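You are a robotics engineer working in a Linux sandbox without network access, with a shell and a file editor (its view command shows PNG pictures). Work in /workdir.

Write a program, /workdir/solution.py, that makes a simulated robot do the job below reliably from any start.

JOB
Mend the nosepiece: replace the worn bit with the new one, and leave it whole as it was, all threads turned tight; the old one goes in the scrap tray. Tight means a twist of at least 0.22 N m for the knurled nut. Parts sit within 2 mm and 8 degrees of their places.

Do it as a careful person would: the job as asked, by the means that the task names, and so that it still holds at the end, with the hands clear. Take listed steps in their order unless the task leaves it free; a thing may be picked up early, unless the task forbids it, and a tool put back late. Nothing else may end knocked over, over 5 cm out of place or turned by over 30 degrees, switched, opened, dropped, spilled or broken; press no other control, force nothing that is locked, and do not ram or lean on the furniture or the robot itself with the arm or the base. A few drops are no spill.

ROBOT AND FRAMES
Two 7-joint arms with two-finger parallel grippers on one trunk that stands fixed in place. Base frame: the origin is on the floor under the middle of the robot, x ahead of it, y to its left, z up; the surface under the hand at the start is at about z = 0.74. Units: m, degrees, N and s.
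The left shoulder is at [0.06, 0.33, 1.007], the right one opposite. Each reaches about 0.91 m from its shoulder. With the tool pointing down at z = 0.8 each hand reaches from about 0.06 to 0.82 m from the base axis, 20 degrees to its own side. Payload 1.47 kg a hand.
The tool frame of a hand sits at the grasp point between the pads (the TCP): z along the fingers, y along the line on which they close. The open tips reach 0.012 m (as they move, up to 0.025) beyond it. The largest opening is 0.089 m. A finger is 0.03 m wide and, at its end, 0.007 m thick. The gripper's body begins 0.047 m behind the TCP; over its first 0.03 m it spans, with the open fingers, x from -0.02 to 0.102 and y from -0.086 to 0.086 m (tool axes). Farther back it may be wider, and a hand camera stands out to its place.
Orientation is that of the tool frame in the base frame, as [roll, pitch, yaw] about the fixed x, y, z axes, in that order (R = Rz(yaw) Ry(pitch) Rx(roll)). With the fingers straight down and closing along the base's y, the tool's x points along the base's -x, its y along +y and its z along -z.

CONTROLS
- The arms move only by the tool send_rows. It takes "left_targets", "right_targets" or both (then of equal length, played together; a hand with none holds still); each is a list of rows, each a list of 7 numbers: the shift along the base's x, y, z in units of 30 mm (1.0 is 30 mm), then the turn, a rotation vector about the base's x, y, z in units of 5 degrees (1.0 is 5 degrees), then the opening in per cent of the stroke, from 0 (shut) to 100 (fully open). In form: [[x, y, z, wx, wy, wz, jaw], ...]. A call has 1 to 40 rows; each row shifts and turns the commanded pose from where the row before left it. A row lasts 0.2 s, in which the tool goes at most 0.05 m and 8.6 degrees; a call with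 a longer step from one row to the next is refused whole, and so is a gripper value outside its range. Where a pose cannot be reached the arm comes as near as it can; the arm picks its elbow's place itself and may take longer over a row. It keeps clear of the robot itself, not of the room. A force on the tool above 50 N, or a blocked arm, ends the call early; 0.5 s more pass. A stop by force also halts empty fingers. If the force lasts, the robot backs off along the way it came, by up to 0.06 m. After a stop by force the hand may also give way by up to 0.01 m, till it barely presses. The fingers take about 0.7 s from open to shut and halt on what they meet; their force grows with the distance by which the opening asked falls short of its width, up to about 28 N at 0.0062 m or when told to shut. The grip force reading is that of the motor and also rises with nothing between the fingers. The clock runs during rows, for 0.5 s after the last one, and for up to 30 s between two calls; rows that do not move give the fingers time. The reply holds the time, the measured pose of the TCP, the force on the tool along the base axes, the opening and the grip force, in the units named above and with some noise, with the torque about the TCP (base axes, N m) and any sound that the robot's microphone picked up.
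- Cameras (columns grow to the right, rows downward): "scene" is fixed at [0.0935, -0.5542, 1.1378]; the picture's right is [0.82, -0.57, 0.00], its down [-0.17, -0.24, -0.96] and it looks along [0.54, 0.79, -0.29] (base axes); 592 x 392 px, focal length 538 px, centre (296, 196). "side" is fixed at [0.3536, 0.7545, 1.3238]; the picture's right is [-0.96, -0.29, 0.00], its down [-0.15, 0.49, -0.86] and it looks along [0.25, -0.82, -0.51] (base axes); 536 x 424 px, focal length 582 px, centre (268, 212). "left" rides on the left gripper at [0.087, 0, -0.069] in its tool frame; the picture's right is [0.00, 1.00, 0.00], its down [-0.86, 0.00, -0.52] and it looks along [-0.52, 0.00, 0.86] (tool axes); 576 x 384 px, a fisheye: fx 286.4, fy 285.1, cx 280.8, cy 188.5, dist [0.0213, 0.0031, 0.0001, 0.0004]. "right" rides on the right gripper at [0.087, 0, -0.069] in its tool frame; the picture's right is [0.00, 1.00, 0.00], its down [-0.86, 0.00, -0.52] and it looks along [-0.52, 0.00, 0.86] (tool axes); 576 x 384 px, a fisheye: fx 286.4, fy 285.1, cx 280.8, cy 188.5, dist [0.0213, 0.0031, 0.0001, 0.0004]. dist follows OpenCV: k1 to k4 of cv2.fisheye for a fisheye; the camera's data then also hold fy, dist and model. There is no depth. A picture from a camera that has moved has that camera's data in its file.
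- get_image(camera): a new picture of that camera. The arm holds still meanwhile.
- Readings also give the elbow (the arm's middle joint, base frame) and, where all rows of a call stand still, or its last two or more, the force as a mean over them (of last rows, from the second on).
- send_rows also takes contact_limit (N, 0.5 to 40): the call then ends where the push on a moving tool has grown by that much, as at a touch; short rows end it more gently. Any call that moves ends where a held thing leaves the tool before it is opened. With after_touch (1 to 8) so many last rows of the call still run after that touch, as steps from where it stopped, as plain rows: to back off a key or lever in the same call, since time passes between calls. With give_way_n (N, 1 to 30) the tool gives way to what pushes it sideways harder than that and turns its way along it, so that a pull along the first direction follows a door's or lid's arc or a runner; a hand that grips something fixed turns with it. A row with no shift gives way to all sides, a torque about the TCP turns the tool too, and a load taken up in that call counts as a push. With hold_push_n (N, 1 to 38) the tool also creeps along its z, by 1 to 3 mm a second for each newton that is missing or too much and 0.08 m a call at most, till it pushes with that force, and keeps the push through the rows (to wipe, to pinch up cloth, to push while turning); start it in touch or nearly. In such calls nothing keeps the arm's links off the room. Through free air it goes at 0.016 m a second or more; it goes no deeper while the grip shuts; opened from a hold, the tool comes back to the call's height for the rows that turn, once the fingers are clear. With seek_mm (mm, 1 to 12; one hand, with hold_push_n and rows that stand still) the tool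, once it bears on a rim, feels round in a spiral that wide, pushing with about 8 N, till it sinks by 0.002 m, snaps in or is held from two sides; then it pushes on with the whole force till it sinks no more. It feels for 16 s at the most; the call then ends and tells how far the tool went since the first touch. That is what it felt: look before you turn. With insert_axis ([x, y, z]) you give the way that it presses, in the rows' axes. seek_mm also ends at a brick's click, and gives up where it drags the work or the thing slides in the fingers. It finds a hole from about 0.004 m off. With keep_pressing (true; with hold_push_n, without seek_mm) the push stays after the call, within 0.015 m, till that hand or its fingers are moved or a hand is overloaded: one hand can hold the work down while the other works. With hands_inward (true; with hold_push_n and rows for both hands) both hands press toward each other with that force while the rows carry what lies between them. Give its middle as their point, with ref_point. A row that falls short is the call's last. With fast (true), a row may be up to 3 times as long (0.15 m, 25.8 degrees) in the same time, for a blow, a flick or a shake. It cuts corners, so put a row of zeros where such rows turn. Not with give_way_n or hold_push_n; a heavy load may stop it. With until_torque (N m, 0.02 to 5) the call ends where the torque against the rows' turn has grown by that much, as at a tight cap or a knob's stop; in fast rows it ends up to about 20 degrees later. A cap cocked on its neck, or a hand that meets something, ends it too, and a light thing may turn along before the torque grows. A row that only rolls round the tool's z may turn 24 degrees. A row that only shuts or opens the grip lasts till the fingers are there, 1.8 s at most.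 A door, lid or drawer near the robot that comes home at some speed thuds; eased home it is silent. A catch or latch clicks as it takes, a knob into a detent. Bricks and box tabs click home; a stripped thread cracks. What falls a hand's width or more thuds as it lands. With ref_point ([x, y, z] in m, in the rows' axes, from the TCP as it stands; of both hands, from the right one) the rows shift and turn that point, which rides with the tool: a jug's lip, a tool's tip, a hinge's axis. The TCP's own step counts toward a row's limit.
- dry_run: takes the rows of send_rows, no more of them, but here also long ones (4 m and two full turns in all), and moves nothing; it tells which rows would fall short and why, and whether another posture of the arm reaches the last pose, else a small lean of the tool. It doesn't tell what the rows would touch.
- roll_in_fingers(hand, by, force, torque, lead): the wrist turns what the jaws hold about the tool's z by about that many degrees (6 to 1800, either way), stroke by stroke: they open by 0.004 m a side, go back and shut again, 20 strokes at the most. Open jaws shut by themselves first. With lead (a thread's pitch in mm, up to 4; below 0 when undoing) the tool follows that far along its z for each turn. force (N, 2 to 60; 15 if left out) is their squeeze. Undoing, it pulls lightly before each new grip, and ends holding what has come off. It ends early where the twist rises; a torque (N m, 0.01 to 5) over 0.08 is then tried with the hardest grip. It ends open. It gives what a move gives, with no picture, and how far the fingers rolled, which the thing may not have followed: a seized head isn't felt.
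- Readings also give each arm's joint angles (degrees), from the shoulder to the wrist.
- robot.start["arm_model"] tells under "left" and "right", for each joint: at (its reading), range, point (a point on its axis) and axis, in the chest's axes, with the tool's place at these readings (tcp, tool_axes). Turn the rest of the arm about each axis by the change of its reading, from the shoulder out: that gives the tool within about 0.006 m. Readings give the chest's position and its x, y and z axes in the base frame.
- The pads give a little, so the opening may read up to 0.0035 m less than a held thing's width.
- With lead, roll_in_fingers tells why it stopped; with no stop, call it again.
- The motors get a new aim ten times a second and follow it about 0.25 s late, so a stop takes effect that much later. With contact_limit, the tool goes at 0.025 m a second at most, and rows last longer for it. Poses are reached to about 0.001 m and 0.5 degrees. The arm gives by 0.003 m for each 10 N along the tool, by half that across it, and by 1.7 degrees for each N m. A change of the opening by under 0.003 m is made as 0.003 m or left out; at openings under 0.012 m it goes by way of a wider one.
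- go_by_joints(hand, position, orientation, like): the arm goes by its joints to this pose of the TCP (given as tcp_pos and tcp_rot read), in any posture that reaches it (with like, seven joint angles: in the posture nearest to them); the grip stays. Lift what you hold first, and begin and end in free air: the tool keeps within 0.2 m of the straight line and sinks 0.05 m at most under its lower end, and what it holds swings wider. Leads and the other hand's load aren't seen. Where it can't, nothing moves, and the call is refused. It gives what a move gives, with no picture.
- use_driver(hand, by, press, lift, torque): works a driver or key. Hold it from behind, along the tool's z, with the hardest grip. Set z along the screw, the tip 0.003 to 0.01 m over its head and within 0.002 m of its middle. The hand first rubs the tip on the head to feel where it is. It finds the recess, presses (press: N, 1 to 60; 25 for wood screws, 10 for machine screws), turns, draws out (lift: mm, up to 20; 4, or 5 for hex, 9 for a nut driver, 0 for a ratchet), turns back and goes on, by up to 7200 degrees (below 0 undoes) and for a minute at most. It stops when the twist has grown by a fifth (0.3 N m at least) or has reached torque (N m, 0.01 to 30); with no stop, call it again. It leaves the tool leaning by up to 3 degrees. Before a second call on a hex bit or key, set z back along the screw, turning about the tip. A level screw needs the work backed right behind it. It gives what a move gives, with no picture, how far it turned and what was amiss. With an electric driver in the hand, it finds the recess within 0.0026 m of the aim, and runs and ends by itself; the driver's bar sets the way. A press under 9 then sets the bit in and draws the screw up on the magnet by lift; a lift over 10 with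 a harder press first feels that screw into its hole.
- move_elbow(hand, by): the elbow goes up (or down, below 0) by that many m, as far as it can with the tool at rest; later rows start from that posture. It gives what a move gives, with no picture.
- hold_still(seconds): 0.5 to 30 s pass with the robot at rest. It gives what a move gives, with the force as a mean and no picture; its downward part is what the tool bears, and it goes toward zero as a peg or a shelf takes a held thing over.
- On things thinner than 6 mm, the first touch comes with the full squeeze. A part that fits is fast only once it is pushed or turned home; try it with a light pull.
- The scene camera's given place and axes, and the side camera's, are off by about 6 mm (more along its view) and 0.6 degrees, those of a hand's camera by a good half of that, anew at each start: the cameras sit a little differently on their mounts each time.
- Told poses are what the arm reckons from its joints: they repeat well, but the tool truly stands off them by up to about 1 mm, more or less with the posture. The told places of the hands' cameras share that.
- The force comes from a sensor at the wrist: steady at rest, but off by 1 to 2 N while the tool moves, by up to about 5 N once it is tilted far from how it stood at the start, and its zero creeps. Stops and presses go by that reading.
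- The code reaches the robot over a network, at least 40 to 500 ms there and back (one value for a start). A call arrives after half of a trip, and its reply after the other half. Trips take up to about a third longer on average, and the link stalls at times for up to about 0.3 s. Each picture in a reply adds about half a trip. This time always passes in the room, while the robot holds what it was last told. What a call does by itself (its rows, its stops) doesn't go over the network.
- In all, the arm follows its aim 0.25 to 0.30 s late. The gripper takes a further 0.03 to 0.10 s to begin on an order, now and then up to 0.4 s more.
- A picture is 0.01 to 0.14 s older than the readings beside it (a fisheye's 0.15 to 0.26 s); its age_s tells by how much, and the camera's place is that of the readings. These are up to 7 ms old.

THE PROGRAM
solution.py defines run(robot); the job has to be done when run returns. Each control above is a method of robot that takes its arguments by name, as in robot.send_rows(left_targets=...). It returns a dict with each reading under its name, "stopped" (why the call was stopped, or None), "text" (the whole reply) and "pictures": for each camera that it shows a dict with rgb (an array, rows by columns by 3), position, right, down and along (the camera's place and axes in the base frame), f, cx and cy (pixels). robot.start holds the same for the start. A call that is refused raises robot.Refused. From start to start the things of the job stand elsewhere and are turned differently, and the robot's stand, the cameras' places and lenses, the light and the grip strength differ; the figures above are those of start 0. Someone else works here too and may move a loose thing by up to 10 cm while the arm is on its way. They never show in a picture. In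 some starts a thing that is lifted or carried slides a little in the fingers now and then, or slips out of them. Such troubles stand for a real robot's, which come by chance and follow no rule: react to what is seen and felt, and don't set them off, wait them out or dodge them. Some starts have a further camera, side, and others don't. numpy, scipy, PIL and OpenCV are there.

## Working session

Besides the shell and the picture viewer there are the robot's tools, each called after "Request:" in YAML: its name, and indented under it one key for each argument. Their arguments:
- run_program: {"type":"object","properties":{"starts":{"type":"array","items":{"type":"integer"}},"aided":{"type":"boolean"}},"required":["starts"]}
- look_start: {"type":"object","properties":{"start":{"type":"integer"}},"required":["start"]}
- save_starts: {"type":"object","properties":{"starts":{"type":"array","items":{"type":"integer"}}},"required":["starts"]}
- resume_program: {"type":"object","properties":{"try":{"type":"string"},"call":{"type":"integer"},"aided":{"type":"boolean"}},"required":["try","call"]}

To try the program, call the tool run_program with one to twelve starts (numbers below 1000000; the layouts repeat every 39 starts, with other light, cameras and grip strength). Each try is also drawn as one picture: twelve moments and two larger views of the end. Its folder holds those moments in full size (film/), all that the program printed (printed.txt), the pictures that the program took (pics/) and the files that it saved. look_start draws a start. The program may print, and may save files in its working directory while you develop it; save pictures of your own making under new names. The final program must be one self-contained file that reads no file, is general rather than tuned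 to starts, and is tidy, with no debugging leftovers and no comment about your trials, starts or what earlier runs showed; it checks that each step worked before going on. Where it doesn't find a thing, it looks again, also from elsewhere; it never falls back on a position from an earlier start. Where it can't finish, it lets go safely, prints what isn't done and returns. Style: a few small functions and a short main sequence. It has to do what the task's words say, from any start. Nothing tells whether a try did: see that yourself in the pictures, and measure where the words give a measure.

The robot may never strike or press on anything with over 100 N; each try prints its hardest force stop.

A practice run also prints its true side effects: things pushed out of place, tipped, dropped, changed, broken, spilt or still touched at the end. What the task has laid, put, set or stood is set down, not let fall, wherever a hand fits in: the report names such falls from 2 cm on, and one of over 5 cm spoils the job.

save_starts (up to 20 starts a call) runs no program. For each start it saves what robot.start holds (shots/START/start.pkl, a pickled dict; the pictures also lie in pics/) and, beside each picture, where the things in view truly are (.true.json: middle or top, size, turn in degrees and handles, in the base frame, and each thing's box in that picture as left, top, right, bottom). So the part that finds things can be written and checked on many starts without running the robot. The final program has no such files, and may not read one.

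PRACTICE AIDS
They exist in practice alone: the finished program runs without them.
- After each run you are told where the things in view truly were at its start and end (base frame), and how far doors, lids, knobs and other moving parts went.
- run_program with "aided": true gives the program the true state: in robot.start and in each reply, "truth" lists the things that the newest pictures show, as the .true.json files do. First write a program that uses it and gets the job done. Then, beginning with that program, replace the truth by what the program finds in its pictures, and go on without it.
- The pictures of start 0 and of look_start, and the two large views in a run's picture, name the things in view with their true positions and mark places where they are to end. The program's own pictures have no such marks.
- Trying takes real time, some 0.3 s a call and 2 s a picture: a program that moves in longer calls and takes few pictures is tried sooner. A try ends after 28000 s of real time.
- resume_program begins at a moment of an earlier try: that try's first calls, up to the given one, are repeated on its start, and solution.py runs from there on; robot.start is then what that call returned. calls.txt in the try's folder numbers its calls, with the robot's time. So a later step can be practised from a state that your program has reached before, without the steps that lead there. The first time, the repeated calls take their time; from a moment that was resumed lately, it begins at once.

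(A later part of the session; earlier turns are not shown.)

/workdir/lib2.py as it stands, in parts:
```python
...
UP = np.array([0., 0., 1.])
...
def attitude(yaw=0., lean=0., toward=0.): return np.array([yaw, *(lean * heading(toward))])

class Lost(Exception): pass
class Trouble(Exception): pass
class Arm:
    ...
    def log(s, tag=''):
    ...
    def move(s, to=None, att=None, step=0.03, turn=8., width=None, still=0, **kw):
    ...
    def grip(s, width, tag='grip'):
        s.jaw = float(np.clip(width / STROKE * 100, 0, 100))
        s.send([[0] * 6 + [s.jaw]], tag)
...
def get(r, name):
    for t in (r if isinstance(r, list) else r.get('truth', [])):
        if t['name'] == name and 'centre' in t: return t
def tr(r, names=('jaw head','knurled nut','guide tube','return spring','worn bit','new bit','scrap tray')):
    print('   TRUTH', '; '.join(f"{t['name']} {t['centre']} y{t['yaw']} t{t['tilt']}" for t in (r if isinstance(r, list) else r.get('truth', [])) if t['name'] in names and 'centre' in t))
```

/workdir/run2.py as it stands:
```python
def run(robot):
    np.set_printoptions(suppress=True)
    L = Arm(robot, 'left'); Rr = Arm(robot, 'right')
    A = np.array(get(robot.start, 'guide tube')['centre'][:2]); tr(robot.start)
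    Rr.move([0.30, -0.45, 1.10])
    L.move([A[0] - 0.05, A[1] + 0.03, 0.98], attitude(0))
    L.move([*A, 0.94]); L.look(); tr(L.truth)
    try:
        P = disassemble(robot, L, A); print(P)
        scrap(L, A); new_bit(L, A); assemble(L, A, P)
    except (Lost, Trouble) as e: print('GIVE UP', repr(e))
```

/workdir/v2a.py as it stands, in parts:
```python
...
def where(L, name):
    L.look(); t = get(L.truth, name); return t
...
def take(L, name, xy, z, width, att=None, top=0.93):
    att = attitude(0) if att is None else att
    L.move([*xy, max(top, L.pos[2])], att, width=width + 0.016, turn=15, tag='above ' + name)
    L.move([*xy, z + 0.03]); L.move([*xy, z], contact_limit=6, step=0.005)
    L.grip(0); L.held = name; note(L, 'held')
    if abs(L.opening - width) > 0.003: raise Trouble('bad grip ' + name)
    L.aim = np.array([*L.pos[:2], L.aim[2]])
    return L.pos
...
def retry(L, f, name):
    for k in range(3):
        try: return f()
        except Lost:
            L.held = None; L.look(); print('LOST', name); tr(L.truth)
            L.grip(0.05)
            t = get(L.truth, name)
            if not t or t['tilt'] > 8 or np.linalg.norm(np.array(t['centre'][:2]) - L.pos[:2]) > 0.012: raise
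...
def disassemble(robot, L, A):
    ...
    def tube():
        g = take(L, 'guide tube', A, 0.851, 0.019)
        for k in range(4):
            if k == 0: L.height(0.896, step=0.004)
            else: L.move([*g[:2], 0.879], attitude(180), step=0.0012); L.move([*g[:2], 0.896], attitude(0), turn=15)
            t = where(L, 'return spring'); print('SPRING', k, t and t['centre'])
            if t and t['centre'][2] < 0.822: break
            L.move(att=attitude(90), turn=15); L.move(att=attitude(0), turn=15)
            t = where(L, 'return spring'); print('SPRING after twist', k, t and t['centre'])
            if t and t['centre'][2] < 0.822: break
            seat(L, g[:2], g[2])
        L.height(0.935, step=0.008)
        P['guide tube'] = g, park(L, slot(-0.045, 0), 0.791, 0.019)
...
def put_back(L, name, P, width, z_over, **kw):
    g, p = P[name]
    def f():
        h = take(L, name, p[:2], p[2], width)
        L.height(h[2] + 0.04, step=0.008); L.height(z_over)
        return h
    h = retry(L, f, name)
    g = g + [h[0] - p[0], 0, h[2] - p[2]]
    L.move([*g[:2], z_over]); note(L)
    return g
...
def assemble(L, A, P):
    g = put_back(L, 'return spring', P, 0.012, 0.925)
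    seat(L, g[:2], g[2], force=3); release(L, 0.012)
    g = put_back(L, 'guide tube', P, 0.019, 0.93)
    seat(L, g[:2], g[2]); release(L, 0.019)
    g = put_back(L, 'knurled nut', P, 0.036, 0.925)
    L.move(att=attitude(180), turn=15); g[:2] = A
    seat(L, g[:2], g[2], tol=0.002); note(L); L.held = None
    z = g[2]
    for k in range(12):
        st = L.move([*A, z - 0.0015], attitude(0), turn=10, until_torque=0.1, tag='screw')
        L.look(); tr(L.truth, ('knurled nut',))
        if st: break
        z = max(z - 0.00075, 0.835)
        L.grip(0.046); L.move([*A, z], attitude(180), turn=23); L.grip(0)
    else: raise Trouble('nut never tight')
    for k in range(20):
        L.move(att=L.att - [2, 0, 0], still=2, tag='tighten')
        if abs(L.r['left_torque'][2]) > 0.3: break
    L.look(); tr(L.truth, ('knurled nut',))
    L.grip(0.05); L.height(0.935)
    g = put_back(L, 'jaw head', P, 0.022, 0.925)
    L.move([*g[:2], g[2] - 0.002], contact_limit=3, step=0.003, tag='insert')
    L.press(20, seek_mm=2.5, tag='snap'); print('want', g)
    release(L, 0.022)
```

```bash
cd /workdir; sed -n '/P\[/,$p;/^{/,$p' runs/018_start3/printed.txt | grep -v "^   TRUTH new" | cut -c1-210 | sed 's/\["stopped in row.*/STOP/' | head -150
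```

```text
{'jaw head': (array([0.6329, 0.0551, 0.879 ]), array([0.5884, 0.1869, 0.7768])), 'knurled nut': (array([0.633, 0.055, 0.838]), array([0.5871, 0.3032, 0.776 ])), 'guide tube': (array([0.6327, 0.0551, 0.8509]), a
155.5  [0.633, 0.055, 0.9301] [-0.2 -0.1  0.1] F [0.3, -0.3, -0.1] Tz 0.01 op 0.0308 0.1  
157.6  [0.6327, 0.0555, 0.9301] [-0.2 44.9 -0.2] F [0.1, -0.6, 0.0] Tz 0.07 op 0.0308 0.1  
158.8  [0.6219, 0.0548, 0.9002] [-0.2 44.9 -0.2] F [0.4, -0.4, 0.0] Tz 0.05 op 0.0308 0.1  
161.6  [0.6214, 0.0545, 0.8499] [-0.3 44.8 -0.1] F [0.3, -0.2, 0.0] Tz 0.02 op 0.0308 0.0  
163.1 grip [0.6212, 0.0546, 0.8499] [-0.2 44.8 -0. ] F [0.3, -0.3, 0.1] Tz 0.03 op 0.006 27.4  
163.1 held [0.6212, 0.0546, 0.8499] [-0.2 44.8 -0. ] F [0.3, -0.3, 0.1] Tz 0.03 op 0.006 27.4 worn bit: [ 12  -1 -13] tilt 0 yaw -90.0 
165.6  [0.6215, 0.055, 0.8798] [-0.3 44.8 -0.1] F [0.4, -0.3, -0.5] Tz 0.03 op 0.006 27.3 worn bit: [ 11   0 -13] tilt 0 yaw -90.0 
167.0  [0.621, 0.0551, 0.9598] [-0.3 44.7 -0.1] F [0.5, 0.0, -0.1] Tz 0.01 op 0.006 27.3 worn bit: [ 12   0 -13] tilt 0 yaw -90.0 
167.0 state [0.621, 0.0551, 0.9598] [-0.3 44.7 -0.1] F [0.5, 0.0, -0.1] Tz 0.01 op 0.006 27.3 worn bit: [ 12   0 -12] tilt 0 yaw -90.0 
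171.1 flip [0.5436, -0.0056, 0.9606] [59.6 -0.   0. ] F [0.0, -0.3, -0.1] Tz 0.0 op 0.006 27.5 worn bit: [ -1   0 -18] tilt 45 yaw -30.0 
174.5  [0.5383, -0.1363, 0.9127] [119.8  20.  -34.7] F [0.2, 0.3, -0.3] Tz -0.04 op 0.006 27.4 worn bit: [  6 -10 -13] tilt 85 yaw 30.0 
174.5 state [0.5383, -0.1363, 0.9127] [119.8  20.  -34.7] F [0.2, 0.3, -0.3] Tz -0.04 op 0.006 27.4 worn bit: [  6 -11 -14] tilt 85 yaw 30.0 
176.8  [0.5377, -0.1374, 0.7878] [119.7  19.9 -34.7] F [0.1, -0.3, -0.2] Tz 0.0 op 0.006 27.9 worn bit: [  5 -11 -13] tilt 85 yaw 30.0 
176.8 state [0.5377, -0.1374, 0.7878] [119.7  19.9 -34.7] F [0.1, -0.3, -0.2] Tz 0.0 op 0.006 27.9 worn bit: [  5 -10 -13] tilt 85 yaw 30.0 
180.1  [0.5382, -0.1366, 0.7726] [119.7  19.9 -34.6] F [0.0, -0.2, 0.1] Tz 0.02 op 0.006 27.4 worn bit: [  6 -10 -13] tilt 85 yaw 30.0 STOP
180.1 state [0.5382, -0.1366, 0.7726] [119.7  19.9 -34.6] F [0.0, -0.2, 0.1] Tz 0.02 op 0.006 27.4 worn bit: [  6 -10 -13] tilt 85 yaw 30.0 STOP
181.6  [0.538, -0.1366, 0.7736] [119.6  19.8 -34.6] F [0.0, -0.2, -0.4] Tz 0.01 op 0.006 27.5  
183.2 grip [0.5381, -0.1366, 0.7737] [119.7  19.9 -34.6] F [0.1, -0.2, -0.3] Tz 0.01 op 0.026 0.0  
185.1  [0.5375, -0.1362, 0.9] [119.7  19.9 -34.6] F [0.0, -0.1, -0.3] Tz -0.01 op 0.026 0.0  
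188.3  [0.7516, 0.0385, 0.9111] [157.3  27.5 -11.4] F [0.1, -0.6, -0.4] Tz 0.03 op 0.03 0.1  
190.2  [0.7523, 0.0396, 0.8503] [157.3  27.8 -11.5] F [0.0, -0.4, 0.1] Tz 0.03 op 0.03 0.0  
193.1  [0.7524, 0.0393, 0.7996] [157.3  27.7 -11.5] F [0.1, -0.4, -0.2] Tz 0.02 op 0.03 0.0  
194.5 grip [0.7523, 0.0393, 0.7997] [157.3  27.7 -11.5] F [0.1, -0.3, -0.2] Tz 0.02 op 0.006 27.4  
194.5 held [0.7523, 0.0393, 0.7997] [157.3  27.7 -11.5] F [0.1, -0.3, -0.2] Tz 0.02 op 0.006 27.4 new bit: [  5  -2 -11] tilt 0 yaw -80.0 
196.8  [0.7518, 0.0391, 0.83] [157.4  27.8 -11.4] F [0.1, -0.4, -0.4] Tz 0.03 op 0.006 27.1 new bit: [  4  -2 -11] tilt 0 yaw -80.0 
198.4  [0.7518, 0.0393, 0.9188] [157.4  27.7 -11.3] F [-0.2, -0.2, -0.5] Tz 0.02 op 0.006 26.8 new bit: [  4  -2 -11] tilt 0 yaw -80.0 
198.4 state [0.7518, 0.0393, 0.9188] [157.4  27.7 -11.3] F [-0.2, -0.2, -0.5] Tz 0.02 op 0.006 26.8 new bit: [  4  -2 -10] tilt 0 yaw -80.0 
200.8  [0.6278, 0.0573, 0.9214] [154.6  27.1 -13.1] F [0.2, -0.7, -0.4] Tz 0.03 op 0.006 27.3 new bit: [  4  -2 -10] tilt 0 yaw -83.0 
200.8 state [0.6278, 0.0573, 0.9214] [154.6  27.1 -13.1] F [0.2, -0.7, -0.4] Tz 0.03 op 0.006 27.3 new bit: [  4  -1 -11] tilt 0 yaw -83.0 
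202.5  [0.6286, 0.0588, 0.8771] [154.5  27.3 -12.9] F [0.3, -0.3, -0.2] Tz 0.02 op 0.006 27.5 new bit: [  4  -3 -10] tilt 0 yaw -83.0 
202.5 state [0.6286, 0.0588, 0.8771] [154.5  27.3 -12.9] F [0.3, -0.3, -0.2] Tz 0.02 op 0.006 27.5 new bit: [  4  -3 -11] tilt 0 yaw -83.0 
206.0 insert [0.6287, 0.0575, 0.8472] [154.5  27.4 -12.9] F [-0.2, -0.3, 2.3] Tz 0.03 op 0.006 27.7 new bit: [  4  -3 -10] tilt 0 yaw -83.0 
206.0 state [0.6287, 0.0575, 0.8472] [154.5  27.4 -12.9] F [-0.2, -0.3, 2.3] Tz 0.03 op 0.006 27.7 new bit: [  4  -3 -10] tilt 0 yaw -83.0 
207.6 grip [0.6288, 0.058, 0.8459] [154.5  27.2 -12.8] F [0.2, -0.4, -0.2] Tz 0.02 op 0.03 0.1  
209.3  [0.628, 0.058, 0.9496] [154.5  27.2 -12.8] F [0.3, -0.5, -0.1] Tz 0.03 op 0.03 0.1  
215.4  [0.633, 0.0558, 0.9503] [ 0.  -0.  -0.4] F [-0.1, -0.3, 0.0] Tz 0.0 op 0.03 0.0  
217.6 above return spring [0.6632, 0.2482, 0.9505] [ 0.   0.  -0.3] F [-0.1, -0.7, 0.1] Tz 0.01 op 0.0268 0.0  
219.5  [0.6637, 0.2486, 0.815] [ 0.1  0.  -0.2] F [-0.1, -0.3, 0.6] Tz 0.0 op 0.0268 0.1  
221.8  [0.6634, 0.2488, 0.7839] [ 0.1  0.  -0.2] F [-0.2, -0.4, 0.0] Tz 0.02 op 0.0268 0.1  
223.2 grip [0.6634, 0.2488, 0.7839] [ 0.1  0.  -0.2] F [-0.2, -0.4, 0.0] Tz 0.02 op 0.012 28.0  
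223.2 held [0.6634, 0.2488, 0.7839] [ 0.1  0.  -0.2] F [-0.2, -0.4, 0.0] Tz 0.02 op 0.012 28.0 return spring: [  0  -1 -25] tilt 0 yaw -90.0 
225.5  [0.6626, 0.2493, 0.823] [ 0.1 -0.1 -0.2] F [0.2, -0.3, -0.3] Tz 0.01 op 0.012 28.2 return spring: [  0   0 -25] tilt 0 yaw -90.0 
227.3  [0.6635, 0.2486, 0.9243] [ 0.1  0.  -0.2] F [-0.3, -0.2, -0.2] Tz 0.01 op 0.012 27.8 return spring: [  1  -1 -24] tilt 0 yaw -90.0 
229.7  [0.6325, 0.0545, 0.9247] [ 0.1  0.  -0.2] F [-0.3, -0.3, -0.2] Tz 0.0 op 0.012 27.9 return spring: [  1  -1 -25] tilt 0 yaw -90.0 
229.7 state [0.6325, 0.0545, 0.9247] [ 0.1  0.  -0.2] F [-0.3, -0.3, -0.2] Tz 0.0 op 0.012 27.9 return spring: [  1  -1 -25] tilt 0 yaw -90.0 
236.5 insert [0.6333, 0.0548, 0.8446] [ 0.1  0.  -0.2] F [-0.3, -0.3, 1.5] Tz 0.0 op 0.012 28.0 return spring: [  0   0 -25] tilt 0 yaw -90.0 
236.5 state [0.6333, 0.0548, 0.8446] [ 0.1  0.  -0.2] F [-0.3, -0.3, 1.5] Tz 0.0 op 0.012 28.0 return spring: [  0   0 -25] tilt 0 yaw -90.0 
238.2 grip [0.6329, 0.0552, 0.8437] [ 0.1  0.  -0.2] F [-0.1, -0.4, 0.1] Tz 0.01 op 0.026 0.0  
239.8  [0.6326, 0.055, 0.9352] [ 0.1  0.  -0.2] F [-0.2, -0.3, -0.3] Tz 0.01 op 0.026 0.1  
242.5 above guide tube [0.5886, 0.2441, 0.9356] [ 0.1  0.1 -0.3] F [-0.1, -0.6, 0.1] Tz 0.01 op 0.0348 0.1  
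244.1  [0.5884, 0.2453, 0.8209] [ 0.2  0.  -0.2] F [-0.3, -0.2, -0.2] Tz 0.01 op 0.0348 0.1  
246.2  [0.5883, 0.2448, 0.7915] [ 0.1  0.  -0.2] F [-0.2, -0.4, 0.0] Tz 0.01 op 0.0348 0.0  
247.6 grip [0.5881, 0.2448, 0.7915] [ 0.1  0.  -0.2] F [-0.4, -0.6, 0.1] Tz 0.01 op 0.0188 28.5  
247.6 held [0.5881, 0.2448, 0.7915] [ 0.1  0.  -0.2] F [-0.4, -0.6, 0.1] Tz 0.01 op 0.0188 28.5 guide tube: [  0  -1 -16] tilt 0 yaw -90.0 
250.1  [0.5884, 0.2448, 0.8309] [ 0.1  0.  -0.2] F [0.0, -0.5, -0.7] Tz 0.01 op 0.0188 27.3 guide tube: [  0  -1 -16] tilt 0 yaw -90.0 
251.8  [0.5884, 0.2447, 0.9304] [ 0.1  0.  -0.2] F [-0.1, -0.2, -0.8] Tz 0.01 op 0.0188 28.1 guide tube: [  0  -1 -16] tilt 0 yaw -90.0 
254.0  [0.6332, 0.0554, 0.93] [ 0.1  0.  -0.2] F [0.0, -0.2, -0.5] Tz 0.01 op 0.0188 28.4 guide tube: [  0   0 -16] tilt 0 yaw -90.0 
254.0 state [0.6332, 0.0554, 0.93] [ 0.1  0.  -0.2] F [0.0, -0.2, -0.5] Tz 0.01 op 0.0188 28.4 guide tube: [  0   0 -17] tilt 0 yaw -90.0 
261.1 insert [0.6332, 0.0548, 0.8513] [ 0.1  0.  -0.2] F [-0.1, -0.4, 0.5] Tz 0.01 op 0.0188 28.2 guide tube: [  0   0 -16] tilt 0 yaw -90.0 STOP
261.1 state [0.6332, 0.0548, 0.8513] [ 0.1  0.  -0.2] F [-0.1, -0.4, 0.5] Tz 0.01 op 0.0188 28.2 guide tube: [  0   0 -16] tilt 0 yaw -90.0 STOP
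262.8 grip [0.6322, 0.0545, 0.8513] [ 0.1  0.  -0.2] F [-0.1, -0.3, 0.3] Tz 0.01 op 0.0332 0.0  
264.2  [0.6325, 0.0557, 0.9345] [ 0.1  0.  -0.2] F [0.0, -0.2, 0.1] Tz 0.01 op 0.0332 0.0  
267.4 above knurled nut [0.5863, 0.3038, 0.9351] [ 0.1  0.  -0.2] F [-0.2, -0.2, -0.1] Tz 0.0 op 0.0524 0.0  
269.3  [0.5869, 0.3034, 0.8068] [ 0.  -0.  -0.2] F [0.0, -0.2, 0.5] Tz 0.0 op 0.0524 0.0  
271.5  [0.5869, 0.303, 0.7756] [ 0.1  0.  -0.2] F [-0.1, -0.2, 0.1] Tz 0.0 op 0.0524 0.0  
272.7 grip [0.5868, 0.303, 0.7757] [ 0.1  0.  -0.2] F [-0.1, -0.1, 0.0] Tz 0.0 op 0.036 28.5  
272.7 held [0.5868, 0.303, 0.7757] [ 0.1  0.  -0.2] F [-0.1, -0.1, 0.0] Tz 0.0 op 0.036 28.5 knurled nut: [  0   0 -19] tilt 0 yaw -88.0 
275.0  [0.5874, 0.3033, 0.8166] [ 0.1  0.  -0.2] F [-0.1, -0.4, -0.6] Tz 0.0 op 0.036 28.2 knurled nut: [  1   0 -19] tilt 0 yaw -88.0 
276.7  [0.5862, 0.3036, 0.9254] [ 0.1 -0.1 -0.2] F [-0.2, -0.1, -0.7] Tz 0.0 op 0.036 28.0 knurled nut: [  1  -1 -19] tilt 0 yaw -88.0 
279.5  [0.6323, 0.0547, 0.9252] [ 0.  -0.  -0.2] F [-0.1, -0.5, -0.5] Tz 0.0 op 0.036 28.2 knurled nut: [  1   0 -19] tilt 0 yaw -88.0 
279.5 state [0.6323, 0.0547, 0.9252] [ 0.  -0.  -0.2] F [-0.1, -0.5, -0.5] Tz 0.0 op 0.036 28.2 knurled nut: [  1   0 -18] tilt 0 yaw -88.0 
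283.1  [0.6331, 0.0543, 0.925] [179.7   0.1  -0.1] F [0.0, -0.1, -0.6] Tz 0.0 op 0.036 28.1 knurled nut: [ -1   0 -19] tilt 0 yaw 91.0 
290.1 insert [0.6335, 0.0552, 0.8379] [179.7   0.2  -0. ] F [0.2, -0.3, 0.7] Tz 0.02 op 0.036 28.2 knurled nut: [  0   0 -20] tilt 0 yaw 91.0 STOP
290.1 state [0.6335, 0.0552, 0.8379] [179.7   0.2  -0. ] F [0.2, -0.3, 0.7] Tz 0.02 op 0.036 28.2 knurled nut: [  0   0 -20] tilt 0 yaw 91.0 STOP
295.0 screw [0.633, 0.0552, 0.8369] [ 0.1 -0.1 -0. ] F [-0.9, 0.6, 2.8] Tz 0.04 op 0.036 27.2  
   TRUTH knurled nut [0.633, 0.055, 0.818] y-88.0 t0
296.6 grip [0.6329, 0.0549, 0.8356] [ 0.  -0.1 -0. ] F [-0.1, -0.4, 0.2] Tz 0.01 op 0.046 0.0  
299.1  [0.6322, 0.0542, 0.8376] [180.7  -0.1   0.1] F [-0.4, -0.5, -0.3] Tz 0.0 op 0.046 0.1  
300.5 grip [0.6324, 0.0552, 0.8364] [180.3  -0.1   0.2] F [-0.3, 0.4, 0.2] Tz 0.0 op 0.036 27.4  
305.4 screw [0.6338, 0.0551, 0.8355] [ 0.3  0.3 -0.1] F [2.7, 0.9, 1.1] Tz 0.04 op 0.036 28.1  
   TRUTH knurled nut [0.633, 0.055, 0.817] y92.0 t0
307.3 grip [0.6324, 0.0551, 0.8347] [ 0.3  0.3 -0.2] F [-0.1, -0.4, -0.1] Tz 0.01 op 0.046 0.1  
309.8  [0.633, 0.0549, 0.8362] [180.6  -0.1  -0. ] F [0.1, -0.6, -0.1] Tz 0.0 op 0.046 0.1  
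311.2 grip [0.6327, 0.0551, 0.8355] [180.5  -0.2  -0.1] F [0.0, 0.0, 0.3] Tz 0.0 op 0.036 27.8  
318.0 screw [0.6337, 0.0549, 0.8348] [0.2 0.4 0.1] F [2.8, -0.6, 1.7] Tz 0.04 op 0.036 27.7  
   TRUTH knurled nut [0.633, 0.055, 0.816] y-89.0 t0
319.6 grip [0.6325, 0.0549, 0.8338] [ 0.2 -0.1 -0. ] F [-0.2, -0.4, 0.1] Tz 0.0 op 0.046 0.1  
322.1  [0.6324, 0.0551, 0.8349] [180.7  -0.1  -0.3] F [-0.1, -0.5, 0.2] Tz 0.01 op 0.046 0.0  
323.5 grip [0.6325, 0.0552, 0.8351] [180.5  -0.1  -0.3] F [0.0, -0.5, 0.3] Tz 0.01 op 0.036 27.9  
328.1 screw [0.6338, 0.0548, 0.8342] [0.4 0.3 0.1] F [2.8, 0.3, 1.7] Tz 0.04 op 0.036 27.8  
   TRUTH knurled nut [0.633, 0.055, 0.815] y91.0 t0
329.7 grip [0.6327, 0.0549, 0.833] [0.3 0.3 0. ] F [-0.1, -0.4, 0.0] Tz 0.01 op 0.046 0.1  
332.2  [0.6321, 0.0545, 0.8334] [180.5  -0.4  -0.1] F [-0.1, -0.8, 0.1] Tz 0.0 op 0.046 0.2  
333.6 grip [0.6334, 0.055, 0.8338] [180.3  -0.2  -0. ] F [3.3, -1.1, 0.0] Tz 0.01 op 0.036 27.7  
338.1 screw [0.633, 0.0552, 0.8328] [0.3 0.2 0. ] F [0.3, -0.5, 2.7] Tz 0.03 op 0.036 27.8  
   TRUTH knurled nut [0.633, 0.055, 0.815] y-89.0 t0
339.8 grip [0.6329, 0.0553, 0.8317] [0.2 0.2 0. ] F [0.1, -0.4, 0.2] Tz 0.0 op 0.046 0.0  
342.2  [0.6329, 0.0555, 0.8337] [180.4  -0.2  -0.1] F [0.0, -0.4, 0.0] Tz 0.0 op 0.046 0.0  
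344.1 grip [0.6328, 0.0551, 0.8335] [180.1  -0.2  -0.1] F [0.9, -0.8, 0.1] Tz 0.02 op 0.036 28.1  
349.2 screw [0.6338, 0.0553, 0.8328] [0.3 0.2 0. ] F [0.9, 1.6, 1.3] Tz -0.08 op 0.036 28.0  ['stopped in row 18 (left hand): the torque grew by the amount asked; the commanded pose is now the measured one']
   TRUTH knurled nut [0.633, 0.055, 0.814] y92.0 t0
351.1 tighten [0.6338, 0.0553, 0.8328] [-1.1  0.3 -0. ] F [1.7, -1.1, 0.1] Tz -0.01 op 0.036 27.5  
352.5 tighten [0.6338, 0.0552, 0.8328] [-3.1  0.3 -0. ] F [-1.0, 0.4, 1.3] Tz 0.16 op 0.036 27.7  
353.9 tighten [0.6338, 0.0552, 0.8328] [-4.9  0.3 -0. ] F [0.8, -1.5, 0.1] Tz 0.06 op 0.036 27.9  
355.4 tighten [0.6338, 0.0552, 0.8328] [-6.9  0.3 -0. ] F [-0.3, 0.0, 0.5] Tz 0.2 op 0.036 28.0  
356.8 tighten [0.6338, 0.0552, 0.8327] [-8.9  0.3 -0. ] F [0.1, -0.5, 0.2] Tz 0.19 op 0.036 27.5  
358.2 tighten [0.6338, 0.0552, 0.8327] [-10.8   0.3  -0.1] F [-0.3, -0.5, 0.5] Tz 0.21 op 0.036 27.7  
359.7 tighten [0.6338, 0.0552, 0.8327] [-12.9   0.3  -0.1] F [-0.5, -0.5, 0.3] Tz 0.13 op 0.0356 27.5  
361.2 tighten [0.6338, 0.0551, 0.8327] [-14.9   0.4  -0.1] F [-0.2, -0.7, 0.2] Tz 0.13 op 0.0356 27.2  
362.6 tighten [0.6339, 0.0551, 0.8327] [-16.9   0.4  -0.1] F [0.0, -0.5, 0.2] Tz 0.18 op 0.0356 26.5  
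364.0 tighten [0.6338, 0.0551, 0.8327] [-18.9   0.4  -0.1] F [-0.3, -0.4, 0.3] Tz 0.08 op 0.0352 26.1  
365.5 tighten [0.6338, 0.0551, 0.8327] [-21.    0.4  -0.1] F [-0.3, -0.4, 0.3] Tz 0.04 op 0.0352 25.9  
367.0 tighten [0.6339, 0.055, 0.8328] [-22.8   0.4  -0.1] F [0.1, -0.9, 0.5] Tz 0.2 op 0.0348 24.3  
368.4 tighten [0.6339, 0.055, 0.8327] [-24.8   0.4  -0.1] F [-1.2, 0.2, 1.3] Tz 0.29 op 0.0348 25.2  
369.9 tighten [0.634, 0.0549, 0.8327] [-26.7   0.4  -0.1] F [0.6, -1.1, 0.2] Tz 0.33 op 0.0348 25.3  
   TRUTH knurled nut [0.633, 0.055, 0.814] y78.0 t0
371.5 grip [0.634, 0.0549, 0.8327] [-27.4   0.3  -0. ] F [-0.1, -0.3, 0.2] Tz 0.01 op 0.0504 0.0  
373.3  [0.6336, 0.0549, 0.9353] [-27.4   0.4  -0.1] F [0.0, -0.3, 0.3] Tz 0.01 op 0.0504 0.0  
375.1 above jaw head [0.5871, 0.1871, 0.9348] [0.2 0.3 0.1] F [-0.4, -0.2, 0.1] Tz 0.0 op 0.0384 0.1  
377.2  [0.5887, 0.187, 0.8066] [0.6 0.3 0.2] F [0.0, -0.2, 0.2] Tz 0.01 op 0.0384 0.0  
379.2  [0.5886, 0.1868, 0.7767] [0.6 0.2 0.2] F [-0.2, -0.2, 0.2] Tz 0.01 op 0.0384 0.2  
380.5 grip [0.5886, 0.187, 0.7768] [0.6 0.3 0.2] F [-0.1, -0.1, 0.2] Tz 0.01 op 0.022 27.7  
380.5 held [0.5886, 0.187, 0.7768] [0.6 0.3 0.2] F [-0.1, -0.1, 0.2] Tz 0.01 op 0.022 27.7 jaw head: [ 7  0 -8] tilt 0 yaw -90.0 
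382.9  [0.5885, 0.1873, 0.8169] [0.6 0.2 0.2] F [-0.1, -0.1, -0.4] Tz 0.0 op 0.022 28.0 jaw head: [ 7  0 -7] tilt 0 yaw -90.0 
384.6  [0.5884, 0.1869, 0.9251] [0.6 0.3 0.2] F [-0.1, -0.3, -0.3] Tz 0.01 op 0.022 28.1 jaw head: [ 8  0 -7] tilt 0 yaw -90.0 
386.6  [0.6329, 0.055, 0.9247] [0.6 0.2 0.2] F [-0.1, -0.4, -0.4] Tz 0.01 op 0.022 27.4 jaw head: [ 8  0 -8] tilt 0 yaw -90.0 
386.6 state [0.6329, 0.055, 0.9247] [0.6 0.2 0.2] F [-0.1, -0.4, -0.4] Tz 0.01 op 0.022 27.4 jaw head: [ 8  0 -8] tilt 0 yaw -90.0 
390.6 insert [0.6328, 0.055, 0.8888] [0.6 0.2 0.2] F [-0.1, -0.4, -0.1] Tz 0.01 op 0.022 27.7 jaw head: [ 8  0 -7] tilt 0 yaw -90.0 STOP
394.1 snap [0.6327, 0.055, 0.8781] [0.6 0.2 0.1] F [-0.5, -0.4, 0.7] Tz 0.02 op 0.022 28.0 jaw head: [ 8  0 -7] tilt 0 yaw -90.0 ['the left tool went since the first touch: [0.0, 0.0001, -0.0083]', 'heard: snap
want [0.6331 0.0551 0.879 ]
394.1 state [0.6327, 0.055, 0.8781] [0.6 0.2 0.1] F [-0.5, -0.4, 0.7] Tz 0.02 op 0.022 28.0 jaw head: [ 8  0 -7] tilt 0 yaw -90.0 ['the left tool went since the first touch: [0.0, 0.0001, -0.0083]', 'heard: sna
395.7 grip [0.6327, 0.055, 0.8781] [0.6 0.2 0.1] F [-0.1, -0.3, 0.4] Tz 0.01 op 0.036 0.0  
396.9  [0.6328, 0.055, 0.9339] [0.6 0.2 0. ] F [-0.1, -0.3, -0.2] Tz 0.01 op 0.036 0.0  
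```

View /workdir/runs/018_start3/film.png

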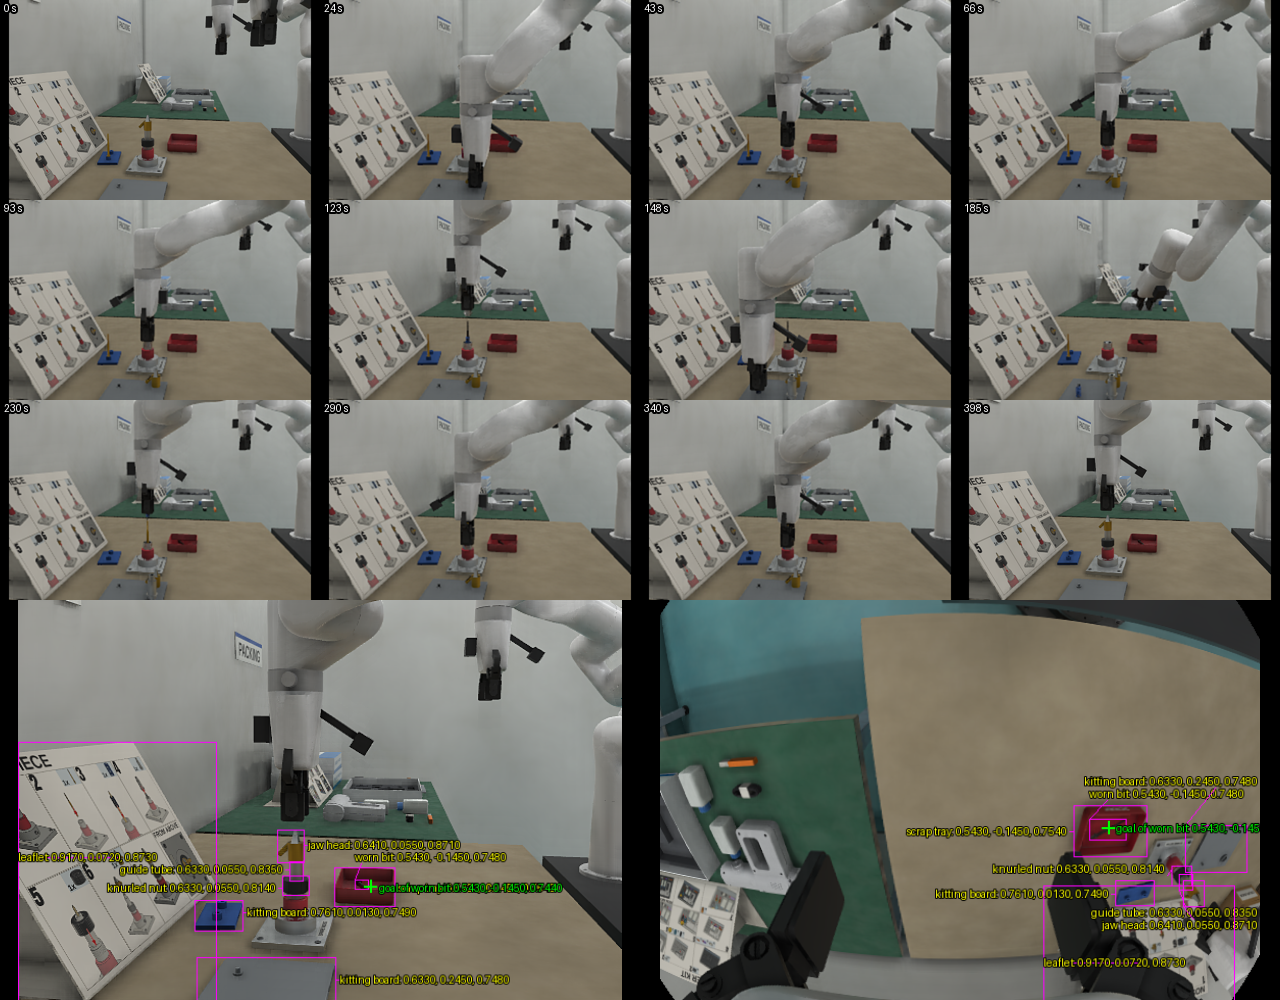

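```bash
cd /workdir; python - <<'EOF'
s=open('lib2.py').read()
s=s.replace("class Lost(Exception): pass","""import builtins
_log = open('log.txt', 'w')
def print(*a): builtins.print(*a, file=_log, flush=True)
def say(*a): builtins.print(*a); print('SAY', *a)
class Lost(Exception): pass""")
open('lib2.py','w').write(s)
s=open('v2a.py').read()
s=s.replace("""    L.move([*xy, z + 0.03]); L.move""","""    if z < 0.8:
        t = where(L, name)
        if t:
            c = np.array(t['centre'][:2]) - ([0.008, 0] if name == 'jaw head' else 0)
            if np.linalg.norm(c - xy) > 0.003:
                say('MOVED', name, xy, t['centre'], t['yaw'], t['tilt']); xy = c; L.move([*xy, L.aim[2]])
    L.move([*xy, z + 0.03]); L.move""")
s=s.replace("print('LOST', name); tr(L.truth)","t = get(L.truth, name); say('LOST', name, L.r['time_s'], L.pos, t and (t['centre'], t['tilt'])); tr(L.truth)")
s=s.replace("g = g + [h[0] - p[0], 0, h[2] - p[2]]","g = g + [h[0] - p[0] if abs(h[0] - p[0]) < 0.003 else 0, 0, h[2] - p[2]]")
s=s.replace("""        L.move(att=L.att - [2, 0, 0], still=2, tag='tighten')
        if abs(L.r['left_torque'][2]) > 0.3: break""","""        L.grip(0.046); L.move(att=attitude(90), turn=23); L.grip(0)
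        st = L.move(att=attitude(20), turn=2, until_torque=0.32, tag='tighten')
        if st: break""").replace("for k in range(20):","for k in range(2):")
s=s.replace("print('SPRING', k, t and t['centre'])","print('SPRING', k, t and t['centre'])\n            if not (t and t['centre'][2] < 0.822): say('spring came along', k, t and t['centre'])")
s=s.replace("print('SPRING after","say('SPRING after")
open('v2a.py','w').write(s)
s=open('run2.py').read()
s=s.replace("print('GIVE UP'","say('GIVE UP'").replace("assemble(L, A, P)\n","assemble(L, A, P); say('DONE')\n")
open('run2.py','w').write(s)
EOF
cat lib2.py v2a.py run2.py > solution.py; cat > last.sh <<'EOF'
#!/bin/bash
d=$(ls -dt /workdir/runs/* | head -1); [ -n "$1" ] && d=$(ls -d /workdir/runs/$1* | head -1); f=$(find $d -name log.txt | head -1); cat ${f:-$d/printed.txt} | sed 's/stopped in row [0-9]* (left hand): //; s/; the commanded pose [^"'"'"']*//; s/the force on the tool changed by as much as was asked/TOUCH/' 
EOF
```

```text
(no output)
```

Request:
run_program:
  starts: [4,5,6,7,8,9,10,11,12,13]
  aided: true

```text
start 4: the program ran to its end; ended at 92 s after 51 calls; force stops 0; side effects: none; picture: runs/019_start4/film.png
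truly, at the start (base frame, m): new bit middle [0.666, -0.096, 0.789], turned -66.0 degrees; guide tube middle [0.633, 0.055, 0.835], turned -90.0 degrees; knurled nut middle [0.633, 0.055, 0.814], turned -90.0 degrees; jaw head middle [0.641, 0.055, 0.872], turned -90.0 degrees; scrap tray top [0.543, -0.145, 0.744], turned -90.0 degrees; scrap tray middle [0.543, -0.145, 0.754], turned -90.0 degrees; kitting board middle [0.676, -0.119, 0.749], turned -66.0 degrees; kitting board middle [0.633, 0.245, 0.748], turned -90.0 degrees
truly, at the end (base frame, m): new bit middle [0.666, -0.096, 0.789], turned -66.0 degrees; guide tube middle [0.633, 0.054, 0.835], turned -89.0 degrees; knurled nut middle [0.596, 0.283, 0.757], turned -49.0 degrees; jaw head middle [0.596, 0.187, 0.769], turned -90.0 degrees; worn bit middle [0.633, 0.055, 0.837], turned -90.0 degrees; scrap tray top [0.543, -0.145, 0.744], turned -90.0 degrees; kitting board middle [0.633, 0.245, 0.748], turned -90.0 degrees; seals carton middle [0.923, 0.558, 0.845], turned -92.0 degrees; couplings carton middle [0.923, 0.552, 0.775], turned -90.0 degrees
LOST knurled nut 91.1 [0.5869 0.3024 0.9249] ([0.596, 0.283, 0.757], 0)
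GIVE UP Lost('knurled nut')

start 5: the program ran to its end; ended at 400 s after 216 calls; force stops 0; side effects: none; picture: runs/019_start5/film.png
truly, at the start (base frame, m): new bit middle [0.691, -0.021, 0.789], turned -91.0 degrees; guide tube middle [0.683, 0.105, 0.835], turned -90.0 degrees; knurled nut middle [0.683, 0.105, 0.814], turned -90.0 degrees; jaw head middle [0.691, 0.105, 0.872], turned -90.0 degrees; scrap tray top [0.593, -0.095, 0.744], turned -90.0 degrees; scrap tray middle [0.593, -0.095, 0.754], turned -90.0 degrees; kitting board middle [0.691, -0.046, 0.749], turned -91.0 degrees
truly, at the end (base frame, m): new bit middle [0.683, 0.105, 0.837], turned -60.0 degrees; guide tube middle [0.683, 0.104, 0.835], turned -92.0 degrees; knurled nut middle [0.683, 0.105, 0.814], turned 74.0 degrees; jaw head middle [0.691, 0.104, 0.872], turned -90.0 degrees; worn bit middle [0.593, -0.096, 0.748], turned 30.0 degrees; scrap tray top [0.593, -0.095, 0.744], turned -90.0 degrees; kitting board middle [0.691, -0.046, 0.749], turned -91.0 degrees; leaflet middle [0.893, 0.207, 0.873], turned -84.0 degrees; kitting board middle [0.683, 0.295, 0.748], turned -90.0 degrees; scrap tray middle [0.593, -0.095, 0.754], turned -90.0 degrees
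DONE

start 6: the program ran to its end; ended at 421 s after 226 calls; force stops 0; side effects: none; picture: runs/019_start6/film.png
truly, at the start (base frame, m): new bit middle [0.646, 0.041, 0.789], turned -80.0 degrees; guide tube middle [0.633, 0.155, 0.835], turned -90.0 degrees; knurled nut middle [0.633, 0.155, 0.814], turned -90.0 degrees; jaw head middle [0.641, 0.155, 0.872], turned -90.0 degrees; scrap tray top [0.543, -0.045, 0.744], turned -90.0 degrees; scrap tray middle [0.543, -0.045, 0.754], turned -90.0 degrees
truly, at the end (base frame, m): new bit middle [0.633, 0.154, 0.837], turned -68.0 degrees; guide tube middle [0.633, 0.155, 0.835], turned -89.0 degrees; knurled nut middle [0.633, 0.155, 0.814], turned 80.0 degrees; jaw head middle [0.64, 0.155, 0.871], turned -90.0 degrees; worn bit middle [0.542, -0.045, 0.748], turned 30.0 degrees; scrap tray top [0.543, -0.045, 0.744], turned -90.0 degrees; kitting board middle [0.65, 0.015, 0.749], turned -79.0 degrees; kitting board middle [0.633, 0.345, 0.748], turned -90.0 degrees; leaflet middle [0.866, 0.046, 0.873], turned -91.0 degrees; scrap tray middle [0.543, -0.045, 0.754], turned -90.0 degrees
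spring came along 0 [0.633, 0.154, 0.85]
SPRING after twist 0 [0.633, 0.155, 0.85]
DONE

start 7: the program ran to its end; ended at 349 s after 212 calls; force stops 0; side effects: none; picture: runs/019_start7/film.png
truly, at the start (base frame, m): new bit middle [0.658, -0.058, 0.789], turned -93.0 degrees; guide tube middle [0.633, 0.105, 0.835], turned -90.0 degrees; knurled nut middle [0.633, 0.105, 0.814], turned -90.0 degrees; jaw head middle [0.641, 0.105, 0.872], turned -90.0 degrees; scrap tray top [0.543, -0.095, 0.744], turned -90.0 degrees; kitting board middle [0.633, 0.295, 0.748], turned -90.0 degrees; scrap tray middle [0.543, -0.095, 0.754], turned -90.0 degrees
truly, at the end (base frame, m): new bit middle [0.633, 0.105, 0.837], turned -82.0 degrees; guide tube middle [0.633, 0.105, 0.835], turned -89.0 degrees; knurled nut middle [0.633, 0.105, 0.814], turned 80.0 degrees; jaw head middle [0.641, 0.105, 0.871], turned -90.0 degrees; worn bit middle [0.542, -0.095, 0.748], turned 30.0 degrees; scrap tray top [0.543, -0.095, 0.744], turned -90.0 degrees; kitting board middle [0.656, -0.083, 0.749], turned -93.0 degrees; kitting board middle [0.633, 0.295, 0.748], turned -90.0 degrees; leaflet middle [0.865, 0.214, 0.873], turned -93.0 degrees; scrap tray middle [0.543, -0.095, 0.754], turned -90.0 degrees
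DONE

start 8: the program ran to its end; ended at 343 s after 155 calls; force stops 0; side effects: nose guide is still touched; picture: runs/019_start8/film.png
truly, at the start (base frame, m): new bit middle [0.648, -0.123, 0.789], turned -80.0 degrees; guide tube middle [0.633, 0.005, 0.835], turned -90.0 degrees; knurled nut middle [0.633, 0.005, 0.814], turned -90.0 degrees; jaw head middle [0.641, 0.005, 0.872], turned -90.0 degrees; scrap tray top [0.543, -0.195, 0.744], turned -90.0 degrees; scrap tray middle [0.543, -0.195, 0.754], turned -90.0 degrees; kitting board middle [0.633, 0.195, 0.748], turned -90.0 degrees; kitting board middle [0.652, -0.148, 0.749], turned -80.0 degrees
truly, at the end (base frame, m): new bit middle [0.635, 0.004, 0.837], turned -26.0 degrees; return spring middle [0.634, 0.004, 0.821], turned -81.0 degrees; guide tube middle [0.635, 0.004, 0.836], turned -79.0 degrees; knurled nut middle [0.588, 0.253, 0.757], turned -90.0 degrees; jaw head middle [0.595, 0.136, 0.769], turned -90.0 degrees; worn bit middle [0.539, -0.197, 0.748], turned 32.0 degrees; scrap tray top [0.543, -0.195, 0.744], turned -90.0 degrees; kitting board middle [0.652, -0.148, 0.749], turned -80.0 degrees; leaflet middle [0.847, -0.038, 0.873], turned -84.0 degrees; kitting board middle [0.633, 0.195, 0.748], turned -90.0 degrees; scrap tray middle [0.543, -0.195, 0.754], turned -90.0 degrees
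GIVE UP Trouble('not seated')

start 9: the program ran to its end; ended at 154 s after 83 calls; force stops 0; side effects: none; picture: runs/019_start9/film.png
truly, at the start (base frame, m): new bit middle [0.683, -0.049, 0.789], turned -92.0 degrees; guide tube middle [0.633, 0.105, 0.835], turned -90.0 degrees; knurled nut middle [0.633, 0.105, 0.814], turned -90.0 degrees; jaw head middle [0.641, 0.105, 0.872], turned -90.0 degrees; scrap tray top [0.543, -0.095, 0.744], turned -90.0 degrees; scrap tray middle [0.543, -0.095, 0.754], turned -90.0 degrees; kitting board middle [0.683, -0.074, 0.749], turned -92.0 degrees
truly, at the end (base frame, m): new bit middle [0.683, -0.049, 0.789], turned -92.0 degrees; return spring middle [0.662, 0.28, 0.759], turned -104.0 degrees; guide tube middle [0.589, 0.294, 0.775], turned -90.0 degrees; knurled nut middle [0.587, 0.353, 0.757], turned -97.0 degrees; jaw head middle [0.596, 0.236, 0.769], turned -90.0 degrees; worn bit middle [0.633, 0.104, 0.837], turned -90.0 degrees; scrap tray top [0.543, -0.095, 0.744], turned -90.0 degrees; kitting board middle [0.633, 0.295, 0.748], turned -90.0 degrees; leaflet middle [0.878, 0.194, 0.873], turned -96.0 degrees; seals carton middle [0.923, 0.608, 0.845], turned -92.0 degrees; kitting board middle [0.683, -0.074, 0.749], turned -92.0 degrees; couplings carton middle [0.923, 0.602, 0.775], turned -90.0 degrees
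LOST knurled nut 93.8 [0.6336 0.1052 0.9115] ([0.633, 0.105, 0.818], 0)
LOST return spring 151.9 [0.663  0.2999 0.9297] ([0.662, 0.28, 0.759], 0)
GIVE UP Lost('return spring')

start 10: the program ran to its end; ended at 439 s after 220 calls; force stops 0; side effects: none; picture: runs/019_start10/film.png
truly, at the start (base frame, m): new bit middle [0.72, 0.086, 0.789], turned -68.0 degrees; guide tube middle [0.683, 0.205, 0.835], turned -90.0 degrees; knurled nut middle [0.683, 0.205, 0.814], turned -90.0 degrees; jaw head middle [0.691, 0.205, 0.872], turned -90.0 degrees; scrap tray top [0.593, 0.005, 0.744], turned -90.0 degrees; scrap tray middle [0.593, 0.005, 0.754], turned -90.0 degrees
truly, at the end (base frame, m): new bit middle [0.683, 0.205, 0.837], turned -25.0 degrees; guide tube middle [0.684, 0.205, 0.835], turned -90.0 degrees; knurled nut middle [0.683, 0.205, 0.814], turned 75.0 degrees; jaw head middle [0.691, 0.205, 0.871], turned -90.0 degrees; worn bit middle [0.593, 0.005, 0.748], turned 30.0 degrees; scrap tray top [0.593, 0.005, 0.744], turned -90.0 degrees; kitting board middle [0.729, 0.063, 0.749], turned -68.0 degrees; kitting board middle [0.683, 0.395, 0.748], turned -90.0 degrees; leaflet middle [0.937, 0.154, 0.873], turned -90.0 degrees; scrap tray middle [0.593, 0.005, 0.754], turned -90.0 degrees
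DONE

start 11: the program ran to its end; ended at 275 s after 123 calls; force stops 0; side effects: nose bit is still touched; picture: runs/019_start11/film.png
truly, at the start (base frame, m): new bit middle [0.676, 0.002, 0.789], turned -72.0 degrees; guide tube middle [0.633, 0.155, 0.835], turned -90.0 degrees; knurled nut middle [0.633, 0.155, 0.814], turned -90.0 degrees; jaw head middle [0.641, 0.155, 0.872], turned -90.0 degrees; scrap tray top [0.543, -0.045, 0.744], turned -90.0 degrees; scrap tray middle [0.543, -0.045, 0.754], turned -90.0 degrees; kitting board middle [0.684, -0.021, 0.749], turned -72.0 degrees; kitting board middle [0.633, 0.345, 0.748], turned -90.0 degrees
truly, at the end (base frame, m): new bit middle [0.646, 0.152, 0.838], turned -59.0 degrees; return spring middle [0.664, 0.349, 0.759], turned -90.0 degrees; guide tube middle [0.588, 0.345, 0.775], turned -90.0 degrees; knurled nut middle [0.587, 0.403, 0.757], turned -85.0 degrees; jaw head middle [0.596, 0.286, 0.769], turned -90.0 degrees; worn bit middle [0.542, -0.046, 0.748], turned 30.0 degrees; scrap tray top [0.543, -0.045, 0.744], turned -90.0 degrees; kitting board middle [0.683, -0.023, 0.749], turned -71.0 degrees; kitting board middle [0.633, 0.345, 0.748], turned -90.0 degrees; leaflet middle [0.823, 0.289, 0.873], turned -88.0 degrees; scrap tray middle [0.543, -0.045, 0.754], turned -90.0 degrees
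GIVE UP Trouble('not seated')

start 12: the program ran to its end; ended at 372 s after 231 calls; force stops 0; side effects: none; picture: runs/019_start12/film.png
truly, at the start (base frame, m): new bit middle [0.732, -0.065, 0.789], turned -91.0 degrees; guide tube middle [0.683, 0.105, 0.835], turned -90.0 degrees; knurled nut middle [0.683, 0.105, 0.814], turned -90.0 degrees; jaw head middle [0.691, 0.105, 0.872], turned -90.0 degrees; scrap tray top [0.593, -0.095, 0.744], turned -90.0 degrees; scrap tray middle [0.593, -0.095, 0.754], turned -90.0 degrees
truly, at the end (base frame, m): new bit middle [0.684, 0.105, 0.837], turned -81.0 degrees; guide tube middle [0.683, 0.105, 0.835], turned -89.0 degrees; knurled nut middle [0.683, 0.105, 0.814], turned 65.0 degrees; jaw head middle [0.691, 0.105, 0.871], turned -90.0 degrees; worn bit middle [0.595, -0.096, 0.748], turned 29.0 degrees; scrap tray top [0.593, -0.095, 0.744], turned -90.0 degrees; leaflet middle [0.911, 0.127, 0.873], turned -85.0 degrees; kitting board middle [0.683, 0.295, 0.748], turned -90.0 degrees; kitting board middle [0.732, -0.09, 0.749], turned -91.0 degrees; scrap tray middle [0.593, -0.095, 0.754], turned -90.0 degrees
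LOST knurled nut 86.0 [0.683  0.1052 0.9079] ([0.683, 0.105, 0.818], 0)
LOST knurled nut 255.8 [0.6377 0.3527 0.9121] ([0.639, 0.347, 0.757], 0)
MOVED knurled nut [0.638  0.3532] [0.639, 0.347, 0.757] -111.0 0
DONE

start 13: the program ran to its end; ended at 388 s after 213 calls; force stops 0; side effects: none; picture: runs/019_start13/film.png
truly, at the start (base frame, m): new bit middle [0.681, -0.046, 0.789], turned -68.0 degrees; guide tube middle [0.633, 0.055, 0.835], turned -90.0 degrees; knurled nut middle [0.633, 0.055, 0.814], turned -90.0 degrees; jaw head middle [0.641, 0.055, 0.872], turned -90.0 degrees; scrap tray top [0.543, -0.145, 0.744], turned -90.0 degrees; scrap tray middle [0.543, -0.145, 0.754], turned -90.0 degrees; kitting board middle [0.633, 0.245, 0.748], turned -90.0 degrees
truly, at the end (base frame, m): new bit middle [0.633, 0.055, 0.837], turned -63.0 degrees; guide tube middle [0.634, 0.055, 0.835], turned -90.0 degrees; knurled nut middle [0.633, 0.055, 0.814], turned 79.0 degrees; jaw head middle [0.641, 0.055, 0.871], turned -90.0 degrees; worn bit middle [0.543, -0.145, 0.748], turned 30.0 degrees; scrap tray top [0.543, -0.145, 0.744], turned -90.0 degrees; kitting board middle [0.689, -0.07, 0.749], turned -68.0 degrees; kitting board middle [0.633, 0.245, 0.748], turned -90.0 degrees; scrap tray middle [0.543, -0.145, 0.754], turned -90.0 degrees; leaflet middle [0.901, -0.027, 0.873], turned -88.0 degrees
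DONE
```

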